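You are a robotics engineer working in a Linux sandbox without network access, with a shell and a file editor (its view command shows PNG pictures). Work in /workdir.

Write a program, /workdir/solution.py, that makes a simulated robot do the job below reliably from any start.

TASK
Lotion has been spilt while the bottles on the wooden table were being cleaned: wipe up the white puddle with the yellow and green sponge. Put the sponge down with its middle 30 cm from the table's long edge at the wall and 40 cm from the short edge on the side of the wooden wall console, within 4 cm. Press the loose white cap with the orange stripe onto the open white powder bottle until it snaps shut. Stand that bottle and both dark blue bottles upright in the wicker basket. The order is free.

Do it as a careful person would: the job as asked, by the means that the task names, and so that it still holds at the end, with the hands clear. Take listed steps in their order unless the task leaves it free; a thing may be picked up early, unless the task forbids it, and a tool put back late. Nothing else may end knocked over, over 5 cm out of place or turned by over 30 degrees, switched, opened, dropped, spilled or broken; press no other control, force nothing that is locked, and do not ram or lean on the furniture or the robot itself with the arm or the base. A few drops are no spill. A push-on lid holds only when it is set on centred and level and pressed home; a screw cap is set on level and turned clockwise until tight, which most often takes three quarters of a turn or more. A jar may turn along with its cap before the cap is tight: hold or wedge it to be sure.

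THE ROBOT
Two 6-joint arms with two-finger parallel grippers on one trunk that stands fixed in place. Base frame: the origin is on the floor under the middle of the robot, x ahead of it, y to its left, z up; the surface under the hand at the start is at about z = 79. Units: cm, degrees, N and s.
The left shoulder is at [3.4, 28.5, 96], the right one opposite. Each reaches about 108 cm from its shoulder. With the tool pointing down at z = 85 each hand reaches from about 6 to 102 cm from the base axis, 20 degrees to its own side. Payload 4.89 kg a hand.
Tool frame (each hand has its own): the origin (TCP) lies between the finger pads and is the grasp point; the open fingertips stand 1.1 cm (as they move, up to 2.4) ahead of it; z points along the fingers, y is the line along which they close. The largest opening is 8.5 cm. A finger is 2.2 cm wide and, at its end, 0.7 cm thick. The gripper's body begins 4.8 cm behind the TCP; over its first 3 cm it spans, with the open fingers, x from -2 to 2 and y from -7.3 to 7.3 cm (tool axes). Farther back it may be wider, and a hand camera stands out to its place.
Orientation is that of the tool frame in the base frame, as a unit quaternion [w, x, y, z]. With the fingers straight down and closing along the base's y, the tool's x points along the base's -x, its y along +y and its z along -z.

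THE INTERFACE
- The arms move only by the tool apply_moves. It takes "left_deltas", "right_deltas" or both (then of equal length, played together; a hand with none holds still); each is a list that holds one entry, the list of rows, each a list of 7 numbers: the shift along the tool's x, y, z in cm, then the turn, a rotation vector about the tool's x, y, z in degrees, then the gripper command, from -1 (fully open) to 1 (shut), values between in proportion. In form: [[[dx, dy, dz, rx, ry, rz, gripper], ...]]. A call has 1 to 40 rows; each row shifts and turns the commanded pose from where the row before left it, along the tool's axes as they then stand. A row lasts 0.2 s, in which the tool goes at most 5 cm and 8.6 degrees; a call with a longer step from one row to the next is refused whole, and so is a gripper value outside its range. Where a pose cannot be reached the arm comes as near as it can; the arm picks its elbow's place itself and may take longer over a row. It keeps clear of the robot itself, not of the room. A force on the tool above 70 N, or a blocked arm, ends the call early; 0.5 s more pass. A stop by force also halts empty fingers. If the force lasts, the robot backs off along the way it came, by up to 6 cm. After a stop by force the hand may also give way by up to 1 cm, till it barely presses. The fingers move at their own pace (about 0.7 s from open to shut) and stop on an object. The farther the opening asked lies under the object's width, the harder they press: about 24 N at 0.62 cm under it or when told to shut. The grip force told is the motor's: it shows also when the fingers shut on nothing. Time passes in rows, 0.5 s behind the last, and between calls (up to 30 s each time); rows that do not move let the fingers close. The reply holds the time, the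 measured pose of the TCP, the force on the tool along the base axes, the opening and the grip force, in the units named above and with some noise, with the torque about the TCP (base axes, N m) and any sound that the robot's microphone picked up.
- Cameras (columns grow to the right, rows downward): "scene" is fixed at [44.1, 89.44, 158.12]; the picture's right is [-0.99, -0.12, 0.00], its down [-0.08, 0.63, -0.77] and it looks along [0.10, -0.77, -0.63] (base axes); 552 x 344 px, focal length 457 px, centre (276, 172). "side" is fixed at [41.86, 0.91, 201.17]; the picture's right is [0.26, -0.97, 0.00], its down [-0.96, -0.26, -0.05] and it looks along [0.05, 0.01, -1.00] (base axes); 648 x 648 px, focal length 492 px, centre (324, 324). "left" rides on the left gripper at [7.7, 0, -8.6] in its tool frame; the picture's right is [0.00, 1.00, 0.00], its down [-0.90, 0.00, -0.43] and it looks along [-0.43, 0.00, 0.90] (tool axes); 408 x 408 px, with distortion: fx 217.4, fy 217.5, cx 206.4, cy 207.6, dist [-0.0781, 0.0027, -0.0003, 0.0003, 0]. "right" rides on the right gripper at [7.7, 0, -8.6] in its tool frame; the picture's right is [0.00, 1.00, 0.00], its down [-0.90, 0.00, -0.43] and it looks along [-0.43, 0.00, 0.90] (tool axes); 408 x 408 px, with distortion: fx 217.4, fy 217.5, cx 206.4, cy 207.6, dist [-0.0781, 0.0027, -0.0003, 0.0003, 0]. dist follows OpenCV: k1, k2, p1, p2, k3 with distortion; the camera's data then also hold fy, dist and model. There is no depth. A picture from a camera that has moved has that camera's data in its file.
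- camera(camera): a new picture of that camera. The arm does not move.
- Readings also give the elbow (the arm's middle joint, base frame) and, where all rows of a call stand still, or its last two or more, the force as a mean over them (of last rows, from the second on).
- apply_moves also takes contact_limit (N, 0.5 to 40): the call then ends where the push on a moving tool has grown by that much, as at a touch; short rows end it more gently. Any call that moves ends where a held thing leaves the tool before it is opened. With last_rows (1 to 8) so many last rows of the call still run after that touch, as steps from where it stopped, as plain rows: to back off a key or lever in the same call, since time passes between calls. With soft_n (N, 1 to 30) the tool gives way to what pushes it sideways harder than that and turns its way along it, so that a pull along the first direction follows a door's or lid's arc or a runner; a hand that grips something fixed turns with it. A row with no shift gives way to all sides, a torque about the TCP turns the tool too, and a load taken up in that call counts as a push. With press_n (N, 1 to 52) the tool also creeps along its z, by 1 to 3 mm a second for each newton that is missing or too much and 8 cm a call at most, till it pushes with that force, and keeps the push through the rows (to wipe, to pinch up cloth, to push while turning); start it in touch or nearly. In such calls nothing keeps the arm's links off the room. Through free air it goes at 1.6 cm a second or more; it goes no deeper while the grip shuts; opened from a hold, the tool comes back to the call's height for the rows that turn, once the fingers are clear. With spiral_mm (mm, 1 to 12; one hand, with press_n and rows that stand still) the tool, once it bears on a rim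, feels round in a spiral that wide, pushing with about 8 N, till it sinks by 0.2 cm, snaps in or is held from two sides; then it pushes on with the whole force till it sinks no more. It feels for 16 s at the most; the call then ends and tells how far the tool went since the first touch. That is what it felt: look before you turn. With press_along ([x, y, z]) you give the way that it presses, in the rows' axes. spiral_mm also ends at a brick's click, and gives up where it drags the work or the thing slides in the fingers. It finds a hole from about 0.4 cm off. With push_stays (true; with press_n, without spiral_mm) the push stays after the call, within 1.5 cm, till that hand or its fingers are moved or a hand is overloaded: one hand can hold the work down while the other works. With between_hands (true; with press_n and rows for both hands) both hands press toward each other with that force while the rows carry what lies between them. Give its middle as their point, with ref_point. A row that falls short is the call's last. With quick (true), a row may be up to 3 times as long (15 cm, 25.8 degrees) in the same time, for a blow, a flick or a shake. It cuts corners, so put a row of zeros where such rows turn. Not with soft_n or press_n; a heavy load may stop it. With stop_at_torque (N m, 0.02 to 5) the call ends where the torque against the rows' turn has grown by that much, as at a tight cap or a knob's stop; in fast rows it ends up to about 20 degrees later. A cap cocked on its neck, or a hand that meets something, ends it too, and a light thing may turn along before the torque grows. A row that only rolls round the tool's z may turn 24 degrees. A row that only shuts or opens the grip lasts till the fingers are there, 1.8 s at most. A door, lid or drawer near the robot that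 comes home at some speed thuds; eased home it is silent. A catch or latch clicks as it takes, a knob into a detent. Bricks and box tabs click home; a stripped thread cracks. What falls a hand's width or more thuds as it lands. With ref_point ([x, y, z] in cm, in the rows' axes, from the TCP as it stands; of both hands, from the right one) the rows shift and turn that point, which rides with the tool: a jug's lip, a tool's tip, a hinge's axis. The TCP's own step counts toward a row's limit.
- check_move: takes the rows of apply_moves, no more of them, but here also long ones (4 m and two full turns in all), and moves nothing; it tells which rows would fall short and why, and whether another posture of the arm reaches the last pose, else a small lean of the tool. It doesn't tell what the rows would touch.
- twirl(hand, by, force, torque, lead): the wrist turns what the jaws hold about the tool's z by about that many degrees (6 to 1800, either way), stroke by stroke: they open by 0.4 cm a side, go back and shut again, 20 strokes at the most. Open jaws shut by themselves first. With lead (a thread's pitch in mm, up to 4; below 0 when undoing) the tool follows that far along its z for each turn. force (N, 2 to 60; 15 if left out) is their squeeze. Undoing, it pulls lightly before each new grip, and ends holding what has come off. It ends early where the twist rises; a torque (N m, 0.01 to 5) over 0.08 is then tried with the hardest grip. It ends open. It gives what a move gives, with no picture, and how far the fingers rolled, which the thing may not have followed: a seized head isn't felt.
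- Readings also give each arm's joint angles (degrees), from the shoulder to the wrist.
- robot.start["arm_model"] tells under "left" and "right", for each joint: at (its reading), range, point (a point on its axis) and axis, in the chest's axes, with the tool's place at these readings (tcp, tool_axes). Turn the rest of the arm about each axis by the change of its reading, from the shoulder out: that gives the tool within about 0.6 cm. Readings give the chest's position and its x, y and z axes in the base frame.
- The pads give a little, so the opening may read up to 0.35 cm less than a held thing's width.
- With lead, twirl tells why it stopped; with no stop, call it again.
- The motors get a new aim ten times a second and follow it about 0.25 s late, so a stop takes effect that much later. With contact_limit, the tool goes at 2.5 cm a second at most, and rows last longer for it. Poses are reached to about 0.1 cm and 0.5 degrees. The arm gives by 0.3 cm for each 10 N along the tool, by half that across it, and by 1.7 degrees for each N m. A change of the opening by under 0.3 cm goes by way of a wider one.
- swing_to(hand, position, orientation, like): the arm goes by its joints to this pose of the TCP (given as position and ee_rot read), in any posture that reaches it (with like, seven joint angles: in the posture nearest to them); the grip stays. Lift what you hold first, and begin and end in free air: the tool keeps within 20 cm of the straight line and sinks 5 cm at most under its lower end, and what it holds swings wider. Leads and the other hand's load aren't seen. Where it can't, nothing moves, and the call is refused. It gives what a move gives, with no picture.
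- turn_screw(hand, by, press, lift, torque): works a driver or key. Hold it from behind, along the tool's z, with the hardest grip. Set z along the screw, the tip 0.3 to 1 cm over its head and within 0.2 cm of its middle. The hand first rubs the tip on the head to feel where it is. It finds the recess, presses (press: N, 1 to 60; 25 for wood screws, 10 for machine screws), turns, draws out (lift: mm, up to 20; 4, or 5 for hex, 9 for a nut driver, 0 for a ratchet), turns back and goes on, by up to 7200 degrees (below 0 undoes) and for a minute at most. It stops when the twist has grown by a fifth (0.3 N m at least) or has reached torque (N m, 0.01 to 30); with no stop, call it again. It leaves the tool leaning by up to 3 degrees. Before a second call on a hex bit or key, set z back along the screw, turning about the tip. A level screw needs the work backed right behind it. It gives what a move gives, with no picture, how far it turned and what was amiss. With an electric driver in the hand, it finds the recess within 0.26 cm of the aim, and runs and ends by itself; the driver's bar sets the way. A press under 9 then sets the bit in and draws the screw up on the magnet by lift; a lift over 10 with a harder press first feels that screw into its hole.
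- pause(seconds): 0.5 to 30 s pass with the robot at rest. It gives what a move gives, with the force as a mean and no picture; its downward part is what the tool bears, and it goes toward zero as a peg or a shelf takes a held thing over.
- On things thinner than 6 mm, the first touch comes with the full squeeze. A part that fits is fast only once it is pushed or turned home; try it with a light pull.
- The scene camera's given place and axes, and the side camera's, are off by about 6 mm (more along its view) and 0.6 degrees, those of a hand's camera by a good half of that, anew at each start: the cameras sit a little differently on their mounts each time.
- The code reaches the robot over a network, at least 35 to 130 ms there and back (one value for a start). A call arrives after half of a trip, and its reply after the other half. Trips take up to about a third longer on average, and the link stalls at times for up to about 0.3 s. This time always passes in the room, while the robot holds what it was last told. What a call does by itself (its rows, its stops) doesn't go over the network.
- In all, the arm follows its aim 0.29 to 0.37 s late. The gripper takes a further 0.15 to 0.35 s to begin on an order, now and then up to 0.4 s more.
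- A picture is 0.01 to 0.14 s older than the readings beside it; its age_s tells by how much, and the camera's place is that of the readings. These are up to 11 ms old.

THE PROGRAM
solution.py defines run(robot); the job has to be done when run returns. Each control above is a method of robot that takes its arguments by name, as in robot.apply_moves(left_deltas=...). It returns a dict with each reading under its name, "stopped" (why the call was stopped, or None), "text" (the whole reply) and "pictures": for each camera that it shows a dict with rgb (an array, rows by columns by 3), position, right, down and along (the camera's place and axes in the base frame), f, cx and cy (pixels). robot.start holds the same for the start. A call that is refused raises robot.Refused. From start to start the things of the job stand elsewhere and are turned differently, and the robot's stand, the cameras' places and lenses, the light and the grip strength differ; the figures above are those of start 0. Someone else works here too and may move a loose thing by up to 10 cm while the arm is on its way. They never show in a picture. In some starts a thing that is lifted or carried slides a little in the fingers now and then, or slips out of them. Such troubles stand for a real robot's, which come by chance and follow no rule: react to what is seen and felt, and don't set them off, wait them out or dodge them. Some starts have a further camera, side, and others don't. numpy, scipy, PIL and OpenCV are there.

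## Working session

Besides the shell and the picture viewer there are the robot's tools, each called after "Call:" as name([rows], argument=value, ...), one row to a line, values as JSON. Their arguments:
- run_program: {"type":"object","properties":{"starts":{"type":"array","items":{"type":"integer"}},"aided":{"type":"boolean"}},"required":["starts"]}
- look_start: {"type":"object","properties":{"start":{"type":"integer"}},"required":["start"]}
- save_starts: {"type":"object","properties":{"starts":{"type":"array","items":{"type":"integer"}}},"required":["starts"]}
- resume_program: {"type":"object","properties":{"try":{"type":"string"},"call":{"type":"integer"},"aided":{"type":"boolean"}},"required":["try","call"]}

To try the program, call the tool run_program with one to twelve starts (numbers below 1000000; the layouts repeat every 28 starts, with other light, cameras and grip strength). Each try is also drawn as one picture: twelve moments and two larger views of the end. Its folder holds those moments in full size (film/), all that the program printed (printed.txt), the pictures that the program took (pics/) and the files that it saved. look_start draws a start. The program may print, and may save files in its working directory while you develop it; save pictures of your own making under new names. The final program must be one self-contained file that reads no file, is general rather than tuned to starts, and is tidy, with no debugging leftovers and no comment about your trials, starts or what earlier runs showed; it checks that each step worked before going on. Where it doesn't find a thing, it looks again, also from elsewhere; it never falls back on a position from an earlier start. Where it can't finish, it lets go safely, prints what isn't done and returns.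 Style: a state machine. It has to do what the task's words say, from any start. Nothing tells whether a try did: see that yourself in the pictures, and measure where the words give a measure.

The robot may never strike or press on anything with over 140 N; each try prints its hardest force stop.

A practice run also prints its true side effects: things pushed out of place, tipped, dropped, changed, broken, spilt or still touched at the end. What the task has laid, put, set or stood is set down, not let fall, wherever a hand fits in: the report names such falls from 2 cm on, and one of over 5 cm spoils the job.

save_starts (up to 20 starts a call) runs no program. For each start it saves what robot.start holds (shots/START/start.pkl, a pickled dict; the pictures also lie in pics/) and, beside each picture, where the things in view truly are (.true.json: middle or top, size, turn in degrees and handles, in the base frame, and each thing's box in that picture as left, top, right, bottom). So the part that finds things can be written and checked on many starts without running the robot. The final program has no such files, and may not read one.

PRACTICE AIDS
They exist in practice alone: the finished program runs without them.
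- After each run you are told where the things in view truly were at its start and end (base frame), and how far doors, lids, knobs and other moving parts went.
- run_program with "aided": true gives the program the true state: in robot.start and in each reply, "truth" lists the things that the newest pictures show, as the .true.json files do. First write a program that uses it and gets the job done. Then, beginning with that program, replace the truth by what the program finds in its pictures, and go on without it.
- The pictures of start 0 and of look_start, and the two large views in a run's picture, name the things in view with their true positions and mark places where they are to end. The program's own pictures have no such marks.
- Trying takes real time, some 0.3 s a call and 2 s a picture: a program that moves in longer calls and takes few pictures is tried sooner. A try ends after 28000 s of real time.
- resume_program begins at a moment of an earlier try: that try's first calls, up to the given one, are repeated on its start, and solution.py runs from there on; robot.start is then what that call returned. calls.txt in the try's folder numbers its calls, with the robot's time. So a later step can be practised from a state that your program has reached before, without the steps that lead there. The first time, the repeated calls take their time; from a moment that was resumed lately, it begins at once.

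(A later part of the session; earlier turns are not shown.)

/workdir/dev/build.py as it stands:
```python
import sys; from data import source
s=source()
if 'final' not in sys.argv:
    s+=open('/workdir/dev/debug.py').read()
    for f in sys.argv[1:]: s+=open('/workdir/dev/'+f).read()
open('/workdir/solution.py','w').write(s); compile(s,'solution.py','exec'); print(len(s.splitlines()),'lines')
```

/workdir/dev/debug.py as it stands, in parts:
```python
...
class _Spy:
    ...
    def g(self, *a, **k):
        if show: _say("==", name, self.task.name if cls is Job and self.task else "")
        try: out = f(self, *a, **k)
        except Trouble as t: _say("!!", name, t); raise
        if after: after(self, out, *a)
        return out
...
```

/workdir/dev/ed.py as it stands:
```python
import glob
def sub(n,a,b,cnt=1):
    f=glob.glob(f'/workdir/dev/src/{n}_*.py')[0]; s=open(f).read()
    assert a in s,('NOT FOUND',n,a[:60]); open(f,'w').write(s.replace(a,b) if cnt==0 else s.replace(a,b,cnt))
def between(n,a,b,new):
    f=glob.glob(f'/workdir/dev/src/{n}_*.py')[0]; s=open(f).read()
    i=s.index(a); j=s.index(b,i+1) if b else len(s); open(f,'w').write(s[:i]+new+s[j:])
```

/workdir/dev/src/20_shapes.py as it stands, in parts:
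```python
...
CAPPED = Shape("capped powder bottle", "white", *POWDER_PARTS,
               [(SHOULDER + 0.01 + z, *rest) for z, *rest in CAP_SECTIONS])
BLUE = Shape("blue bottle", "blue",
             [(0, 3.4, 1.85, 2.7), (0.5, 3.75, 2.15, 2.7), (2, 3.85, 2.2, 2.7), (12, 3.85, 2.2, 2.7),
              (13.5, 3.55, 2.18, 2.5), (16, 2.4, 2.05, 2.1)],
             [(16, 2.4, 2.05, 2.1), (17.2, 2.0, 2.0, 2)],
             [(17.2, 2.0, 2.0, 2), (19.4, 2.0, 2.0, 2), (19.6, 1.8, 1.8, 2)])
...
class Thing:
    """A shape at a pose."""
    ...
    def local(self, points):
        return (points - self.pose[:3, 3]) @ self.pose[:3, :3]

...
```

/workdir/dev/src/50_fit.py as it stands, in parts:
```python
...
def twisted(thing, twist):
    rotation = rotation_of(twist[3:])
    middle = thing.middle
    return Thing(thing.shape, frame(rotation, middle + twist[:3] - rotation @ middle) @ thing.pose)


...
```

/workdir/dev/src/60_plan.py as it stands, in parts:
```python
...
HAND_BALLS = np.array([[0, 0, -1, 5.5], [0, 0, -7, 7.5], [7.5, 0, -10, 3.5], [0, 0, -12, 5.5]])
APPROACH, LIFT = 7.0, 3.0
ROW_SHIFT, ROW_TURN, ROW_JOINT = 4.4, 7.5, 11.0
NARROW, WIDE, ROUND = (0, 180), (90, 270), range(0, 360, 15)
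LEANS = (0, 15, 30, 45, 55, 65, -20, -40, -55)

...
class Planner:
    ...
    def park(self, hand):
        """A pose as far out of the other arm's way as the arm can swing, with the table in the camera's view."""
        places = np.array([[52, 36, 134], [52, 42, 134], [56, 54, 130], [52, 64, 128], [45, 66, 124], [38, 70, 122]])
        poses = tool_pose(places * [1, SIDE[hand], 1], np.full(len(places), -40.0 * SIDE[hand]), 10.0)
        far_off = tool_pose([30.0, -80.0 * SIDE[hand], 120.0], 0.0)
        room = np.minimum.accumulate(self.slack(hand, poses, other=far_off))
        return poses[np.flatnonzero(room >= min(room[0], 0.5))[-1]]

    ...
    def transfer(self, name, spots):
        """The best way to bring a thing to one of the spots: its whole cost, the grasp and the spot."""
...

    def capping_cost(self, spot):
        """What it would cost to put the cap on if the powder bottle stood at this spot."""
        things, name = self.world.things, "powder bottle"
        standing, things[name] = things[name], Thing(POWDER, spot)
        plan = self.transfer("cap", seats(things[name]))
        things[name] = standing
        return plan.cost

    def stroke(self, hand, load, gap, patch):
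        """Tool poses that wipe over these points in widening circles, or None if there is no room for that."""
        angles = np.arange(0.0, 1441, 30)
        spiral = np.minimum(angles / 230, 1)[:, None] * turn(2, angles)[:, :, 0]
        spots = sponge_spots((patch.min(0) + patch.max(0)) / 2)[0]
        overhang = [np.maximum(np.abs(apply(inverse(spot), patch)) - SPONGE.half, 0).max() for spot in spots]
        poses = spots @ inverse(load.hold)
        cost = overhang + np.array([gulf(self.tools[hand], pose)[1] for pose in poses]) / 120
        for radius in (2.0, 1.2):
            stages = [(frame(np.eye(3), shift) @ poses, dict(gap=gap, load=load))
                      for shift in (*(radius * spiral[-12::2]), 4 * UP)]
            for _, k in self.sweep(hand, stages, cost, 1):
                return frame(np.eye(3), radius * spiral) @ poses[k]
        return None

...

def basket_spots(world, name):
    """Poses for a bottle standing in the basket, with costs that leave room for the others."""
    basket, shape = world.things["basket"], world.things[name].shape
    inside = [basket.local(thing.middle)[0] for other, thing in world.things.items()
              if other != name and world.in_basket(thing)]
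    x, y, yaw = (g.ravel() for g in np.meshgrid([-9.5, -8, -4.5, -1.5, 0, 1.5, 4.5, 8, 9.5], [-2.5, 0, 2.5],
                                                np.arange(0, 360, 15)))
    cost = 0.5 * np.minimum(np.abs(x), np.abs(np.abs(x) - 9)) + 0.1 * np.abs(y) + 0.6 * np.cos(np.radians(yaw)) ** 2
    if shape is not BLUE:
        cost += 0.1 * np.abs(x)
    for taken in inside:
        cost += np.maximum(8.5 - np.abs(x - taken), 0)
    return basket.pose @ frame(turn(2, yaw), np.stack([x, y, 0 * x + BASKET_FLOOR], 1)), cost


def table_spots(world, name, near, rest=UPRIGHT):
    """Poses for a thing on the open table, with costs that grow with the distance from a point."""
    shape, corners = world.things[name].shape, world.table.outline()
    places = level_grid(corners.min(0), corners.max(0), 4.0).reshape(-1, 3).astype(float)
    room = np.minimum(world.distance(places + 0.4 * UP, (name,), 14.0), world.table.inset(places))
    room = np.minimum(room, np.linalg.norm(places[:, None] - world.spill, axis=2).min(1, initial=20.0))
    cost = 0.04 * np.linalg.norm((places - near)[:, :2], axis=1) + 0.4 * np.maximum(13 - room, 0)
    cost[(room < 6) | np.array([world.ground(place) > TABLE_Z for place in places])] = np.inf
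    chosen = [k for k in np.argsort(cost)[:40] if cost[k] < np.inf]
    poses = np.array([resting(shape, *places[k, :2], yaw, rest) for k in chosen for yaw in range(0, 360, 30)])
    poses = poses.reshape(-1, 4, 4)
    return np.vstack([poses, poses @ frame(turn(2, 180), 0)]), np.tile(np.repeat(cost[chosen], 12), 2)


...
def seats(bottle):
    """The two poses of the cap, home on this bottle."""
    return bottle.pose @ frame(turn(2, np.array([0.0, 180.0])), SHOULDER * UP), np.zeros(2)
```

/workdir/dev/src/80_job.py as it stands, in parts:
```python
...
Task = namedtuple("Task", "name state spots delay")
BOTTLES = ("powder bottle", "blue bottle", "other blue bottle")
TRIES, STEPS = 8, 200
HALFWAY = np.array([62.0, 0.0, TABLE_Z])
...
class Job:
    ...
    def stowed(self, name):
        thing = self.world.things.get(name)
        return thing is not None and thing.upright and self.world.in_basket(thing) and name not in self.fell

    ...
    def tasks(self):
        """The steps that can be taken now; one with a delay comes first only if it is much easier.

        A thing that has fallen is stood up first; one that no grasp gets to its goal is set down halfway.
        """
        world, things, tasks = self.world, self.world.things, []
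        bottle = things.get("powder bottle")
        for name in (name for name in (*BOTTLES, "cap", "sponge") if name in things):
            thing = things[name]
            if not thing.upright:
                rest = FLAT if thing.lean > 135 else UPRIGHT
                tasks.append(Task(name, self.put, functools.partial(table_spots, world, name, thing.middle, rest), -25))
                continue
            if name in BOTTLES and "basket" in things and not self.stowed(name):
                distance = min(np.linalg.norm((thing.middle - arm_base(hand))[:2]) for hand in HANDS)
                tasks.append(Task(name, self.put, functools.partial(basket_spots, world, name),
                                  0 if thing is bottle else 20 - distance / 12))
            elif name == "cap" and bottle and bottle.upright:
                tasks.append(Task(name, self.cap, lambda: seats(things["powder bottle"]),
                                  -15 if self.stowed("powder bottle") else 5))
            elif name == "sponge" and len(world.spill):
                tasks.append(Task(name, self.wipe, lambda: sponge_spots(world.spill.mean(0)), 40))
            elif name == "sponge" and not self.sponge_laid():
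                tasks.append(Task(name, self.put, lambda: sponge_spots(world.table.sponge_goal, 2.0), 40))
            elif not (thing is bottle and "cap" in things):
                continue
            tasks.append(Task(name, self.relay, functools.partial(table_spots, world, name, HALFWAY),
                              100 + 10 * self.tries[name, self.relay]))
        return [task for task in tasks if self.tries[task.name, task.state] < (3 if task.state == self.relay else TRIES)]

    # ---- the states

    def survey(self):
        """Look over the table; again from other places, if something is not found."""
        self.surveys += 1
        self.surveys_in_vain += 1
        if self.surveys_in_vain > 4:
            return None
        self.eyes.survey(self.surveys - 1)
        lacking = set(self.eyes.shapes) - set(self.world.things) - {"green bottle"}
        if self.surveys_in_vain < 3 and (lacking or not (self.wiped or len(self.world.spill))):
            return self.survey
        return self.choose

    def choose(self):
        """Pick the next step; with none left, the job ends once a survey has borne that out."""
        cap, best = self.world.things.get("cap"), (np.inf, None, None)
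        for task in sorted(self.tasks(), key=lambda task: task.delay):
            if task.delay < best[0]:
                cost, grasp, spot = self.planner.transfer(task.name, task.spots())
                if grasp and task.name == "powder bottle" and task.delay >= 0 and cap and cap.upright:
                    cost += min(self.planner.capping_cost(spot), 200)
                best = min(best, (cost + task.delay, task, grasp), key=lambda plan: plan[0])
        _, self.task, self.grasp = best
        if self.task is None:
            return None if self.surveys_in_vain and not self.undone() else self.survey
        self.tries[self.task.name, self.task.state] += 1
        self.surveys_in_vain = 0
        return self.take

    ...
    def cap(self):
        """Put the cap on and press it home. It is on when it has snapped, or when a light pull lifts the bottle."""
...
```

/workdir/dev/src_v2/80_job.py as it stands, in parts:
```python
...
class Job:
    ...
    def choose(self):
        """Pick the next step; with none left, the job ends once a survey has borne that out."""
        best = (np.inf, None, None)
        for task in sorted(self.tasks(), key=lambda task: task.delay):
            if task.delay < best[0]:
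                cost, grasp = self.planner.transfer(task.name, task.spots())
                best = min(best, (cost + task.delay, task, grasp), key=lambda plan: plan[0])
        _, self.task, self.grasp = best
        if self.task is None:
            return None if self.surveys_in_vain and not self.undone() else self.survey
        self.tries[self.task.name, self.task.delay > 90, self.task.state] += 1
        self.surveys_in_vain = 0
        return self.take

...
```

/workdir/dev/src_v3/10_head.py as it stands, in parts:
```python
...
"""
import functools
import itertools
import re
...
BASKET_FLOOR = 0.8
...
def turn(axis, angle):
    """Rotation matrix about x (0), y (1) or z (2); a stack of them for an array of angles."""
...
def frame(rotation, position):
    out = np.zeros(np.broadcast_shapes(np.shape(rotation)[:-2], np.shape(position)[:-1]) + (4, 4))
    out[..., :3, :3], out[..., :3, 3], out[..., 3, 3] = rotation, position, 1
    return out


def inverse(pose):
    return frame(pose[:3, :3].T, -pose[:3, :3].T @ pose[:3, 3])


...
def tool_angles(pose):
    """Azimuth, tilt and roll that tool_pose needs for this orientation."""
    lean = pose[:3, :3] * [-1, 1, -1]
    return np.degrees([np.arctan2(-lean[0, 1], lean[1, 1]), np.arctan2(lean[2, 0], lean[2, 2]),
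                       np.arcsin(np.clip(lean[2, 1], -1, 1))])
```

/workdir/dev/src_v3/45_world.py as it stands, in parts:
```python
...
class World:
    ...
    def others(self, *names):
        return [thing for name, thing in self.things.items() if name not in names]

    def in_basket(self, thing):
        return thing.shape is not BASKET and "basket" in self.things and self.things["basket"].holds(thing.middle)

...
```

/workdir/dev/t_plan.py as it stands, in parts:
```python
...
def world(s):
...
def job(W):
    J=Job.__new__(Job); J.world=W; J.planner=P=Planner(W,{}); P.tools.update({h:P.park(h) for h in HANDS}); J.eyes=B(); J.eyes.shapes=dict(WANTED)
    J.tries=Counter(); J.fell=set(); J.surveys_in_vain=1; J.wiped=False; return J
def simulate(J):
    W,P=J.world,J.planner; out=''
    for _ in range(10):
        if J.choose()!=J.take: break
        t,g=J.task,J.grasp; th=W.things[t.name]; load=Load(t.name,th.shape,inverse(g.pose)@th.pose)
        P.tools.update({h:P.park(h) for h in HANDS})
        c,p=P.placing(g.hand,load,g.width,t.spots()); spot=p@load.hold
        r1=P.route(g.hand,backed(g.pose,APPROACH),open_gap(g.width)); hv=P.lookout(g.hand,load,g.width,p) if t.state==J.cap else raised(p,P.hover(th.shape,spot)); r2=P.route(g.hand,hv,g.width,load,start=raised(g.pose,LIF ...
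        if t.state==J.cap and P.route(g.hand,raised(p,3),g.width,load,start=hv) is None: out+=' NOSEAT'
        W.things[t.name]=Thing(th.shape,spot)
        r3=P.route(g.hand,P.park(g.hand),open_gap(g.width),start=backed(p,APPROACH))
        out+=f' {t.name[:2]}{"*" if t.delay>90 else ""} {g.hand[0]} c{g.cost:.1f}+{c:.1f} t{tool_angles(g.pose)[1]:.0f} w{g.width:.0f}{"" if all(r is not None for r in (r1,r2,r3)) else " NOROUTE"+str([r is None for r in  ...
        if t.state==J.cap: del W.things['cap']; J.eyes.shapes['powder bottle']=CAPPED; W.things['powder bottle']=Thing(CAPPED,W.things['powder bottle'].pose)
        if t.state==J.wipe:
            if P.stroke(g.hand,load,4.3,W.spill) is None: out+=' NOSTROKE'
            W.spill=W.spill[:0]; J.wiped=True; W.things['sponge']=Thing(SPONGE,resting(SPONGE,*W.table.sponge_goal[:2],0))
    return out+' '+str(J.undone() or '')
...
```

```bash
cd /workdir/dev; cat > t_pack.py <<'E'
from t_plan import *
W=world(23); J=job(W); P=J.planner; del W.things['cap']; W.things['powder bottle']=Thing(CAPPED,W.things['powder bottle'].pose)
def slot(name,k):
    p,c=basket_spots(W,name); x=W.things['basket'].local(p[:,:3,3])[:,0]; m=np.abs(x-9*k)<4.6; return p[m],c[m]
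def rec(names,slots,d):
    for n in names:
        for k in slots:
            t0=time.time(); pl=P.transfer(n,slot(n,k)); 
            if pl.grasp is None: print('   '*d,n[:2],k,'inf',round(time.time()-t0,1),flush=True); continue
            tp=pl.spot@inverse(W.things[n].pose)@pl.grasp.pose
            print('   '*d,n[:2],k,pl.grasp.hand,'%.1f (grasp %.1f)'%(pl.cost,pl.grasp.cost),pl.spot[:2,3].round(1),tool_angles(tp).round(),'w',pl.grasp.width,round(time.time()-t0,1),flush=True)
            old=W.things[n]; W.things[n]=Thing(old.shape,pl.spot); rec([m for m in names if m!=n],[j for j in slots if j!=k],d+1); W.things[n]=old
rec(list(BOTTLES),[1,0,-1],0) if sys.argv[1]=='a' else rec(list(BOTTLES)[::-1],[1,0,-1],0)
E
timeout 280 python t_pack.py a > p1.txt & timeout 280 python t_pack.py b > p2.txt; wait; cat p1.txt; echo; head -40 p2.txt
```

```text
 po 1 right 6.4 (grasp 2.6) [28.6 56.3] [105.  55.   0.] w 4.1 2.1
    bl 0 right 3.6 (grasp 1.2) [28.6 46.8] [105.  30.   0.] w 4.1 2.0
       ot -1 left 1.8 (grasp 0.7) [28.6 38.8] [105.  15.  -0.] w 4.1 1.1
    bl -1 left 1.7 (grasp 0.3) [28.6 38.8] [150.  15.   0.] w 4.1 1.6
       ot 0 left 3.6 (grasp 0.6) [28.6 46.8] [120.  30.  -0.] w 4.1 1.5
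    ot 0 right 3.5 (grasp 0.4) [28.6 46.8] [105.  30.  -0.] w 4.1 1.5
       bl -1 left 2.9 (grasp 0.3) [31.1 38.8] [165.  15.   0.] w 4.1 1.8
    ot -1 left 1.3 (grasp 0.7) [28.6 38.8] [105.  15.  -0.] w 4.1 1.2
       bl 0 left 3.5 (grasp 0.5) [28.6 46.8] [120.  30.  -0.] w 4.1 2.1
 po 0 left 2.6 (grasp 0.6) [31.1 48.3] [120.  30.   0.] w 4.1 1.6
    bl 1 inf 1.3
    bl -1 left 1.7 (grasp 0.3) [28.6 38.8] [150.  15.   0.] w 4.1 1.6
       ot 1 inf 1.5
    ot 1 inf 1.3
    ot -1 left 1.3 (grasp 0.7) [28.6 38.8] [105.  15.  -0.] w 4.1 1.1
       bl 1 inf 1.7
 po -1 left 2.5 (grasp 0.1) [28.6 38.8] [150.  15.   0.] w 4.1 1.2
    bl 1 left 12.7 (grasp 7.8) [26.1 56.3] [120.  55.   0.] w 7.7 1.3
       ot 0 left 2.9 (grasp 0.6) [31.1 48.3] [120.  30.  -0.] w 4.1 1.5
    bl 0 right 3.2 (grasp 1.2) [28.6 48.3] [105.  30.   0.] w 4.1 1.9
       ot 1 inf 1.6
    ot 1 left 12.8 (grasp 7.9) [26.1 56.3] [120.  55.  -0.] w 7.7 1.4
       bl 0 left 2.8 (grasp 0.5) [31.1 48.3] [120.  30.  -0.] w 4.1 2.0
    ot 0 right 2.8 (grasp 0.4) [28.6 48.3] [105.  30.  -0.] w 4.1 1.6
       bl 1 inf 1.8
 bl 1 inf 1.1
 bl 0 right 3.2 (grasp 1.2) [28.6 48.3] [105.  30.   0.] w 4.1 1.9
    po 1 inf 2.2
    po -1 left 2.5 (grasp 0.1) [28.6 38.8] [150.  15.   0.] w 4.1 1.5
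       ot 1 inf 1.6
    ot 1 inf 1.6
    ot -1 left 1.3 (grasp 0.7) [28.6 38.8] [105.  15.  -0.] w 4.1 1.2
       po 1 inf 2.4
 bl -1 left 1.7 (grasp 0.3) [28.6 38.8] [150.  15.   0.] w 4.1 1.6
    po 1 right 7.7 (grasp 2.7) [31.1 56.3] [105.  45.  -0.] w 4.1 2.4
       ot 0 left 3.6 (grasp 0.6) [28.6 46.8] [120.  30.  -0.] w 4.1 1.7
    po 0 left 4.8 (grasp 0.6) [31.1 48.3] [150.  30.   0.] w 4.1 3.3
       ot 1 inf 1.6
    ot 1 left 11.4 (grasp 7.8) [28.6 57.8] [-60. -55.   0.] w 4.4 1.6
       po 0 left 4.8 (grasp 0.6) [31.1 48.3] [150.  30.   0.] w 4.1 3.6
    ot 0 left 2.5 (grasp 0.6) [31.1 48.3] [120.  30.  -0.] w 4.1 1.5
       po 1 inf 2.3
 ot 1 right 11.2 (grasp 7.9) [26.1 56.3] [120.  55.  -0.] w 7.7 1.3
    po 0 left 2.8 (grasp 0.6) [31.1 46.8] [120.  30.   0.] w 4.1 2.1
       bl -1 left 2.6 (grasp 0.3) [26.1 38.8] [150.  15.   0.] w 4.1 1.7
    po -1 left 2.5 (grasp 0.1) [28.6 38.8] [150.  15.   0.] w 4.1 1.4
       bl 0 left 2.8 (grasp 0.5) [31.1 48.3] [120.  30.  -0.] w 4.1 2.1
    bl 0 left 2.4 (grasp 0.5) [31.1 46.8] [120.  30.  -0.] w 4.1 2.0
       po -1 left 4.8 (grasp 0.6) [26.1 38.8] [135.  30.   0.] w 4.1 2.7
    bl -1 left 1.7 (grasp 0.3) [28.6 38.8] [150.  15.   0.] w 4.1 1.6
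       po 0 left 5.3 (grasp 0.6) [31.1 48.3] [150.  30.   0.] w 4.1 3.7
 ot 0 right 2.8 (grasp 0.4) [28.6 48.3] [105.  30.  -0.] w 4.1 1.6
    po 1 inf 2.0
    po -1 left 2.7 (grasp 0.1) [31.1 38.8] [150.  15.   0.] w 4.1 1.7
       bl 1 inf 1.7
    bl 1 inf 1.5
    bl -1 left 1.7 (grasp 0.3) [28.6 38.8] [150.  15.   0.] w 4.1 1.8
       po 1 inf 2.4
 ot -1 left 1.3 (grasp 0.7) [28.6 38.8] [105.  15.  -0.] w 4.1 1.1
    po 1 right 7.8 (grasp 2.7) [31.1 56.3] [105.  45.  -0.] w 4.1 2.1
       bl 0 left 3.5 (grasp 0.5) [28.6 46.8] [120.  30.  -0.] w 4.1 2.1
    po 0 left 5.3 (grasp 0.6) [31.1 48.3] [150.  30.   0.] w 4.1 3.2
       bl 1 inf 1.8
    bl 1 right 6.4 (grasp 1.1) [31.1 52.8] [105.  45.   0.] w 4.1 1.2
       po 0 inf 4.0
    bl 0 left 2.4 (grasp 0.5) [31.1 48.3] [120.  30.  -0.] w 4.1 1.9
       po 1 inf 2.4

 ot 1 right 11.2 (grasp 7.9) [26.1 56.3] [120.  55.  -0.] w 7.7 1.3
    bl 0 left 2.4 (grasp 0.5) [31.1 46.8] [120.  30.  -0.] w 4.1 2.0
       po -1 left 4.8 (grasp 0.6) [26.1 38.8] [135.  30.   0.] w 4.1 2.8
    bl -1 left 1.7 (grasp 0.3) [28.6 38.8] [150.  15.   0.] w 4.1 1.6
       po 0 left 5.3 (grasp 0.6) [31.1 48.3] [150.  30.   0.] w 4.1 3.9
    po 0 left 2.8 (grasp 0.6) [31.1 46.8] [120.  30.   0.] w 4.1 2.2
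       bl -1 left 2.6 (grasp 0.3) [26.1 38.8] [150.  15.   0.] w 4.1 1.7
    po -1 left 2.5 (grasp 0.1) [28.6 38.8] [150.  15.   0.] w 4.1 1.3
       bl 0 left 2.8 (grasp 0.5) [31.1 48.3] [120.  30.  -0.] w 4.1 2.1
 ot 0 right 2.8 (grasp 0.4) [28.6 48.3] [105.  30.  -0.] w 4.1 1.6
    bl 1 inf 1.5
    bl -1 left 1.7 (grasp 0.3) [28.6 38.8] [150.  15.   0.] w 4.1 1.7
       po 1 inf 2.4
    po 1 inf 2.1
    po -1 left 2.7 (grasp 0.1) [31.1 38.8] [150.  15.   0.] w 4.1 1.8
       bl 1 inf 1.8
 ot -1 left 1.3 (grasp 0.7) [28.6 38.8] [105.  15.  -0.] w 4.1 1.1
    bl 1 right 6.4 (grasp 1.1) [31.1 52.8] [105.  45.   0.] w 4.1 1.2
       po 0 inf 4.0
    bl 0 left 2.4 (grasp 0.5) [31.1 48.3] [120.  30.  -0.] w 4.1 1.9
       po 1 inf 2.4
    po 1 right 7.8 (grasp 2.7) [31.1 56.3] [105.  45.  -0.] w 4.1 2.0
       bl 0 left 3.5 (grasp 0.5) [28.6 46.8] [120.  30.  -0.] w 4.1 2.1
    po 0 left 5.3 (grasp 0.6) [31.1 48.3] [150.  30.   0.] w 4.1 3.1
       bl 1 inf 1.8
 bl 1 inf 1.1
 bl 0 right 3.2 (grasp 1.2) [28.6 48.3] [105.  30.   0.] w 4.1 1.9
    ot 1 inf 1.6
    ot -1 left 1.3 (grasp 0.7) [28.6 38.8] [105.  15.  -0.] w 4.1 1.2
       po 1 inf 2.5
    po 1 inf 2.2
    po -1 left 2.5 (grasp 0.1) [28.6 38.8] [150.  15.   0.] w 4.1 1.5
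       ot 1 inf 1.6
 bl -1 left 1.7 (grasp 0.3) [28.6 38.8] [150.  15.   0.] w 4.1 1.6
    ot 1 left 11.4 (grasp 7.8) [28.6 57.8] [-60. -55.   0.] w 4.4 1.6
       po 0 left 4.8 (grasp 0.6) [31.1 48.3] [150.  30.   0.] w 4.1 3.5
    ot 0 left 2.5 (grasp 0.6) [31.1 48.3] [120.  30.  -0.] w 4.1 1.5
       po 1 inf 2.4
    po 1 right 7.7 (grasp 2.7) [31.1 56.3] [105.  45.  -0.] w 4.1 2.3
       ot 0 left 3.6 (grasp 0.6) [28.6 46.8] [120.  30.  -0.] w 4.1 1.6
```

```bash
cd /workdir/dev; cat > e4.py <<'E'
from ed import *
sub(10,"import functools\n","import contextlib\nimport functools\n")
sub(45,'''    def in_basket(self, thing):''','''    @contextlib.contextmanager
    def supposing(self, name, pose):
        """Have a thing at another pose for a while, to think ahead."""
        standing = self.things[name]
        self.things[name] = Thing(standing.shape, pose)
        yield
        self.things[name] = standing

    def in_basket(self, thing):''')
between(60,"    def capping_cost(","    def stroke(",'''    def packing(self, names):
        """How much harder than usual it is to stand these bottles in the basket, in the best order and slots."""
        best = np.inf if names else 0.0
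        for name in names:
            for slot in free_slots(self.world, name):
                plan = self.transfer(name, basket_spots(self.world, name, slot))
                extra = max(plan.cost - USUAL_COST, 0)
                if extra < best:
                    with self.world.supposing(name, plan.spot):
                        best = min(best, extra + self.packing([other for other in names if other != name]))
                if best == 0:
                    return best
        return best

''')
between(60,"def basket_spots(","def table_spots(",'''def taken_slots(world, name):
    """Where along the basket the things other than this one stand in it."""
    return [world.things["basket"].local(thing.middle)[0] for thing in world.others(name) if world.in_basket(thing)]


def free_slots(world, name):
    return [slot for slot in SLOTS if all(abs(slot - taken) > 4 for taken in taken_slots(world, name))]


def basket_spots(world, name, slot):
    """Poses for a bottle standing in the basket, with costs that favour this slot and room for the others."""
    x, y, yaw = (g.ravel() for g in np.meshgrid([-9.5, -8, -4.5, -1.5, 0, 1.5, 4.5, 8, 9.5], [-2.5, 0, 2.5], ROUND))
    off = np.abs(x - slot)
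    cost = np.where(off < 5, 0.5 * off, 20 + 0.1 * off) + 0.1 * np.abs(y) + 0.6 * np.cos(np.radians(yaw)) ** 2
    if world.things[name].shape is not BLUE:
        cost += 0.1 * np.abs(x)
    for taken in taken_slots(world, name):
        cost += np.maximum(8.5 - np.abs(x - taken), 0)
    return world.things["basket"].pose @ frame(turn(2, yaw), np.stack([x, y, 0 * x + BASKET_FLOOR], 1)), cost


''')
sub(60,"APPROACH, LIFT = 7.0, 3.0\n","APPROACH, LIFT = 7.0, 3.0\nSLOTS = (0.0, -9.0, 9.0)\nUSUAL_COST = 3.5\n")
sub(80,'''                tasks.append(Task(name, self.put, functools.partial(basket_spots, world, name),
                                  0 if thing is bottle else 20 - distance / 12))
''','''                tasks += [Task(name, self.put, functools.partial(basket_spots, world, name, slot),
                               0 if thing is bottle else 20 - distance / 12) for slot in free_slots(world, name)]
''')
between(80,"    # ---- the states","    def survey(",'''    def sequel(self, name, spot):
        """What leaving a bottle at this spot adds to the steps after it: its cap, and the other bottles."""
        things, cost = self.world.things, 0.0
        with self.world.supposing(name, spot):
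            if name == "powder bottle" and "cap" in things and things["cap"].upright:
                cost += min(self.planner.transfer("cap", seats(things[name])).cost, 200)
            if cost < 200 and self.world.in_basket(things[name]):
                waiting = [other for other in BOTTLES if other != name and other in things and not self.stowed(other)]
                cost += min(self.planner.packing([other for other in waiting if things[other].upright]), 50)
        return cost

    # ---- the states

''')
sub(80,'''                if grasp and task.name == "powder bottle" and task.delay >= 0 and cap and cap.upright:
                    cost += min(self.planner.capping_cost(spot), 200)
''','''                if task.name in BOTTLES and task.delay >= 0 and cost + task.delay < best[0]:
                    cost += self.sequel(task.name, spot)
''')
sub(80,'''        cap, best = self.world.things.get("cap"), (np.inf, None, None)
''','''        best = (np.inf, None, None)
''')
E
python e4.py; sed -i 's/w{g.width:.0f}{/w{g.width:.0f}{" @%.0f"%W.things["basket"].local(spot[:3,3])[0] if t.state==J.put and t.name!="sponge" else ""}{/' t_plan.py; (python t_plan.py $(seq 0 15) > p1.txt &  python t_plan.py $(seq 16 27) > p2.txt; wait); cat p1.txt p2.txt
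```

```text
0  po l c0.3+0.1 t15 w4 @0; ca l c0.1+0.0 t-0 w4; bl l c0.9+0.3 t30 w4 @-9; ot l c1.0+0.4 t30 w4 @9; sp r c0.9+0.0 t-0 w6;  12
1  po l c2.5+0.1 t15 w4 @0; ca l c0.1+0.1 t-0 w4; ot r c0.2+0.7 t15 w4 @10; bl r c1.2+0.8 t45 w4 @-10; sp r c0.5+0.0 t-0 w6;  16
2  po l c0.2+0.2 t-0 w4 @0; ca l c0.2+0.1 t-0 w4; bl l c0.1+0.5 t-0 w4 @-9; ot r c0.1+0.6 t15 w4 @9; sp r c0.3+0.0 t-0 w6;  14
3  po l c0.1+0.9 t15 w4 @0; ca l c0.1+0.1 t-0 w4; bl l c0.6+0.5 t15 w4 @-10; ot r c0.8+2.5 t30 w4 @10; sp r c0.2+0.0 t-0 w6;  10
4  po r c0.5+0.5 t30 w4 @0; ca l c6.1+0.2 t15 w4; bl l c1.5+0.4 t55 w4 @10; ot r c0.1+0.8 t15 w4 @-10; sp r c0.2+0.0 t-0 w6;  13
5  po l c3.0+0.2 t30 w7 @0; ca l c0.1+0.0 t-0 w4; ot r c0.1+0.7 t15 w4 @10; bl l c0.0+0.3 t-0 w4 @-10; sp r c0.0+0.0 t-0 w6;  8
6  po r c3.2+1.1 t30 w7 @0; ca l c0.1+0.1 t-0 w4; ot l c0.2+0.5 t15 w4 @10; bl l c0.9+0.4 t15 w4 @-10; sp r c0.0+0.0 t-0 w6;  13
7  po l c0.1+0.1 t-0 w4 @0; ca l c0.1+0.1 t-0 w4; bl l c0.3+0.4 t15 w4 @9; ot r c0.8+0.7 t30 w4 @-9; sp r c0.2+0.0 t-0 w6;  9
8  po l c0.2+0.1 t-0 w4 @0; ca l c0.1+0.1 t-0 w4; bl l c0.2+0.5 t15 w4 @-10; ot r c0.1+1.3 t15 w4 @10; sp r c0.1+0.0 t-0 w6;  16
9  po r c4.8+0.6 t-40 w4 @0; ca l c0.1+0.0 t-0 w4; bl r c0.1+0.6 t15 w4 @-10; ot r c0.1+1.5 t-0 w4 @10; sp r c0.3+0.0 t-0 w6;  9
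10  po l c0.1+0.0 t-0 w4 @0; ca l c0.1+0.0 t-0 w4; bl l c0.7+0.3 t15 w4 @10; ot r c0.1+1.0 t-0 w4 @-9; sp r c0.9+0.0 t-0 w6;  12
11  po l c0.2+0.0 t15 w4 @0; ca l c0.1+0.0 t-0 w4; ot r c0.1+0.5 t15 w4 @-10; bl l c0.0+0.3 t-0 w4 @10; sp r c0.8+0.0 t-0 w6;  7
12  po r c0.1+0.1 t15 w4 @0; ca l c2.4+0.1 t15 w4; ot r c0.8+0.5 t30 w4 @-10; bl l c0.1+0.3 t-0 w4 @10; sp r c0.9+0.2 t-0 w6;  12
13  po l c0.1+0.1 t-0 w4 @0; ca l c0.1+0.0 t-0 w4; bl l c1.2+0.5 t30 w4 @10; ot l c1.4+0.7 t30 w4 @-9; sp r c0.0+0.0 t-0 w6;  20
14  po l c1.0+0.0 t30 w4 @0; ca l c0.3+0.0 t-0 w4; bl l c0.3+0.3 t30 w4 @10; ot r c0.2+0.3 t-0 w4 @-10; sp r c0.6+0.0 t-0 w6;  8
15  po l c0.5+0.1 t15 w4 @0; ca l c2.6+0.1 t-0 w4; bl l c0.1+0.5 t15 w4 @10; ot r c0.8+1.3 t30 w4 @-10; sp r c0.0+0.0 t-0 w6;  19
16  po l c0.0+0.1 t-0 w4 @0; ca l c0.1+0.1 t-0 w4; bl l c1.2+0.5 t45 w4 @-9; ot l c1.1+0.3 t30 w4 @9; sp r c0.1+0.0 t-0 w6;  15
17  po l c0.1+0.0 t-0 w4 @0; ca l c0.1+0.0 t-0 w4; ot r c0.8+0.6 t45 w4 @9; bl l c0.9+0.8 t30 w4 @-9; sp r c0.0+0.0 t-0 w6;  14
18  po l c0.1+0.0 t-0 w4 @0; ca l c6.9+0.1 t15 w7; bl l c0.1+0.3 t15 w4 @-10; ot l c0.4+0.3 t15 w4 @10; sp r c0.1+0.0 t-0 w6;  16
19  po l c0.9+0.2 t30 w4 @0; ca l c4.1+0.2 t15 w4; ot l c0.1+0.5 t15 w4 @10; bl r c1.4+1.7 t45 w4 @-10; sp r c0.4+0.0 t-0 w6;  13
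20  po r c0.3+1.0 t30 w4 @0; ca l c0.1+0.0 t-0 w4; bl l c0.8+0.4 t30 w4 @10; ot r c0.7+1.5 t15 w4 @-10; sp r c0.2+0.0 t-0 w6;  13
21  po l c0.0+0.1 t-0 w4 @0; ca l c4.4+0.0 t-0 w4; bl l c0.2+0.4 t15 w4 @10; ot l c0.6+0.5 t30 w4 @-10; sp r c0.0+0.0 t-0 w6;  21
22  po l c0.0+0.1 t-0 w4 @0; ca l c2.5+0.1 t-0 w4; bl l c0.1+0.4 t-0 w4 @-9; ot r c0.6+2.4 t15 w4 @8; sp r c0.2+0.0 t-0 w6;  17
23  ca l c0.4+0.0 t-0 w4; po r c2.6+3.8 t55 w4 @8; ot l c0.7+0.6 t15 w4 @-10; bl l c0.5+3.0 t30 w4 @-2; sp r c0.1+0.0 t-0 w6;  127
24  po r c0.0+0.3 t-0 w4 @0; ca l c0.1+0.1 t-0 w4; bl r c0.0+0.3 t-0 w4 @9; ot r c0.0+0.9 t-0 w4 @-9; sp r c0.2+0.0 t-0 w6;  12
25  po l c2.4+0.3 t30 w4 @0; ca l c0.1+0.1 t-0 w4; bl l c0.8+0.3 t30 w4 @-10; ot r c0.1+1.2 t15 w4 @10; sp r c1.0+0.0 t-0 w6;  13
26  ca l c2.5+0.2 t15 w4; po l c3.7+0.1 t15 w4 @0; ot l c1.2+0.4 t45 w4 @10; bl l c0.0+0.4 t-0 w4 @-10; sp r c0.1+0.0 t-0 w6;  6
27  po r c0.1+0.6 t15 w4 @0; ca l c0.1+0.1 t-0 w4; bl l c0.7+0.5 t45 w4 @-10; ot r c0.1+0.8 t-0 w4 @9; sp r c0.3+0.0 t-0 w6;  9
```

```bash
cd /workdir/dev; cat > t_23.py <<'E'
from t_plan import *
for k in map(int,sys.argv[1:]):
    rng=np.random.default_rng(k); W=world(23)
    for n,t in W.things.items(): W.things[n]=twisted(t,np.array([*rng.normal(0,0.15,2),0,0,0,rng.normal(0,1 if n=='basket' else 2)]))
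    W.things['basket']=twisted(W.things['basket'],np.array([-0.3*(k%2),0,0,0,0,0]))
    J=job(W); t0=time.time(); print(k,J.planner.park('left')[:3,3],simulate(J),round(time.time()-t0),flush=True)
E
python t_23.py 1 2 > p1.txt & python t_23.py 3 4 > p2.txt; wait; cat p1.txt p2.txt
```

```text
1 [ 52.  36. 134.]  ca l c0.3+0.0 t-0 w4; po r c2.6+3.8 t55 w4 @8; ot l c0.7+0.6 t15 w4 @-10; bl l c0.5+3.0 t30 w4 @-1; sp r c0.1+0.0 t-0 w6;  157
2 [ 52.  42. 134.]  ca l c0.5+0.0 t-0 w4; po r c2.6+3.8 t55 w4 @8; ot l c0.7+0.6 t15 w4 @-9; bl l c0.5+3.0 t30 w4 @-1; sp r c0.1+0.0 t-0 w6;  120
3 [ 52.  36. 134.]  ca l c0.2+0.0 t-0 w4; po r c2.6+3.8 t55 w4 @8; ot l c0.7+0.7 t15 w4 @-9; bl l c0.5+3.2 t30 w4 @-2; sp r c0.1+0.0 t-0 w6;  147
4 [ 52.  36. 134.]  ca l c0.3+0.0 t-0 w4; po r c2.6+3.8 t55 w4 @8; ot l c0.6+0.6 t15 w4 @-10; bl l c0.5+3.0 t30 w4 @-2; sp r c0.1+0.0 t-0 w6;  148
```

```bash
cd /workdir/dev; python - <<'E'
from ed import *
sub(80,'''        return [task for task in tasks if self.tries[task.name, task.state] < (3 if task.state == self.relay else TRIES)]
''','''        return [task for task in tasks if self.tries[task.name, task.state]
                < (RELAYS if task.state == self.relay else TRIES + 2 * self.tries[task.name, self.relay])]
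''')
sub(80,"TRIES, STEPS = 8, 200","TRIES, RELAYS, STEPS = 6, 3, 250")
E
python build.py; ls -l --time-style=full-iso ../runs/018*/film.png ../runs/019*/film.png | cut -c30-
```

```text
1952 lines
911 1970-01-01 00:00:00.000000000 +0000 ../runs/018_start300/film.png
581 1970-01-01 00:00:00.000000000 +0000 ../runs/018_start301/film.png
883 1970-01-01 00:00:00.000000000 +0000 ../runs/018_start302/film.png
503 1970-01-01 00:00:00.000000000 +0000 ../runs/018_start304/film.png
371 1970-01-01 00:00:00.000000000 +0000 ../runs/019_start303/film.png
720 1970-01-01 00:00:00.000000000 +0000 ../runs/019_start305/film.png
795 1970-01-01 00:00:00.000000000 +0000 ../runs/019_start306/film.png
031 1970-01-01 00:00:00.000000000 +0000 ../runs/019_start312/film.png
159 1970-01-01 00:00:00.000000000 +0000 ../runs/019_start313/film.png
663 1970-01-01 00:00:00.000000000 +0000 ../runs/019_start314/film.png
893 1970-01-01 00:00:00.000000000 +0000 ../runs/019_start317/film.png
146 1970-01-01 00:00:00.000000000 +0000 ../runs/019_start320/film.png
310 1970-01-01 00:00:00.000000000 +0000 ../runs/019_start323/film.png
300 1970-01-01 00:00:00.000000000 +0000 ../runs/019_start326/film.png
462 1970-01-01 00:00:00.000000000 +0000 ../runs/019_start327/film.png
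205 1970-01-01 00:00:00.000000000 +0000 ../runs/019_start331/film.png
```

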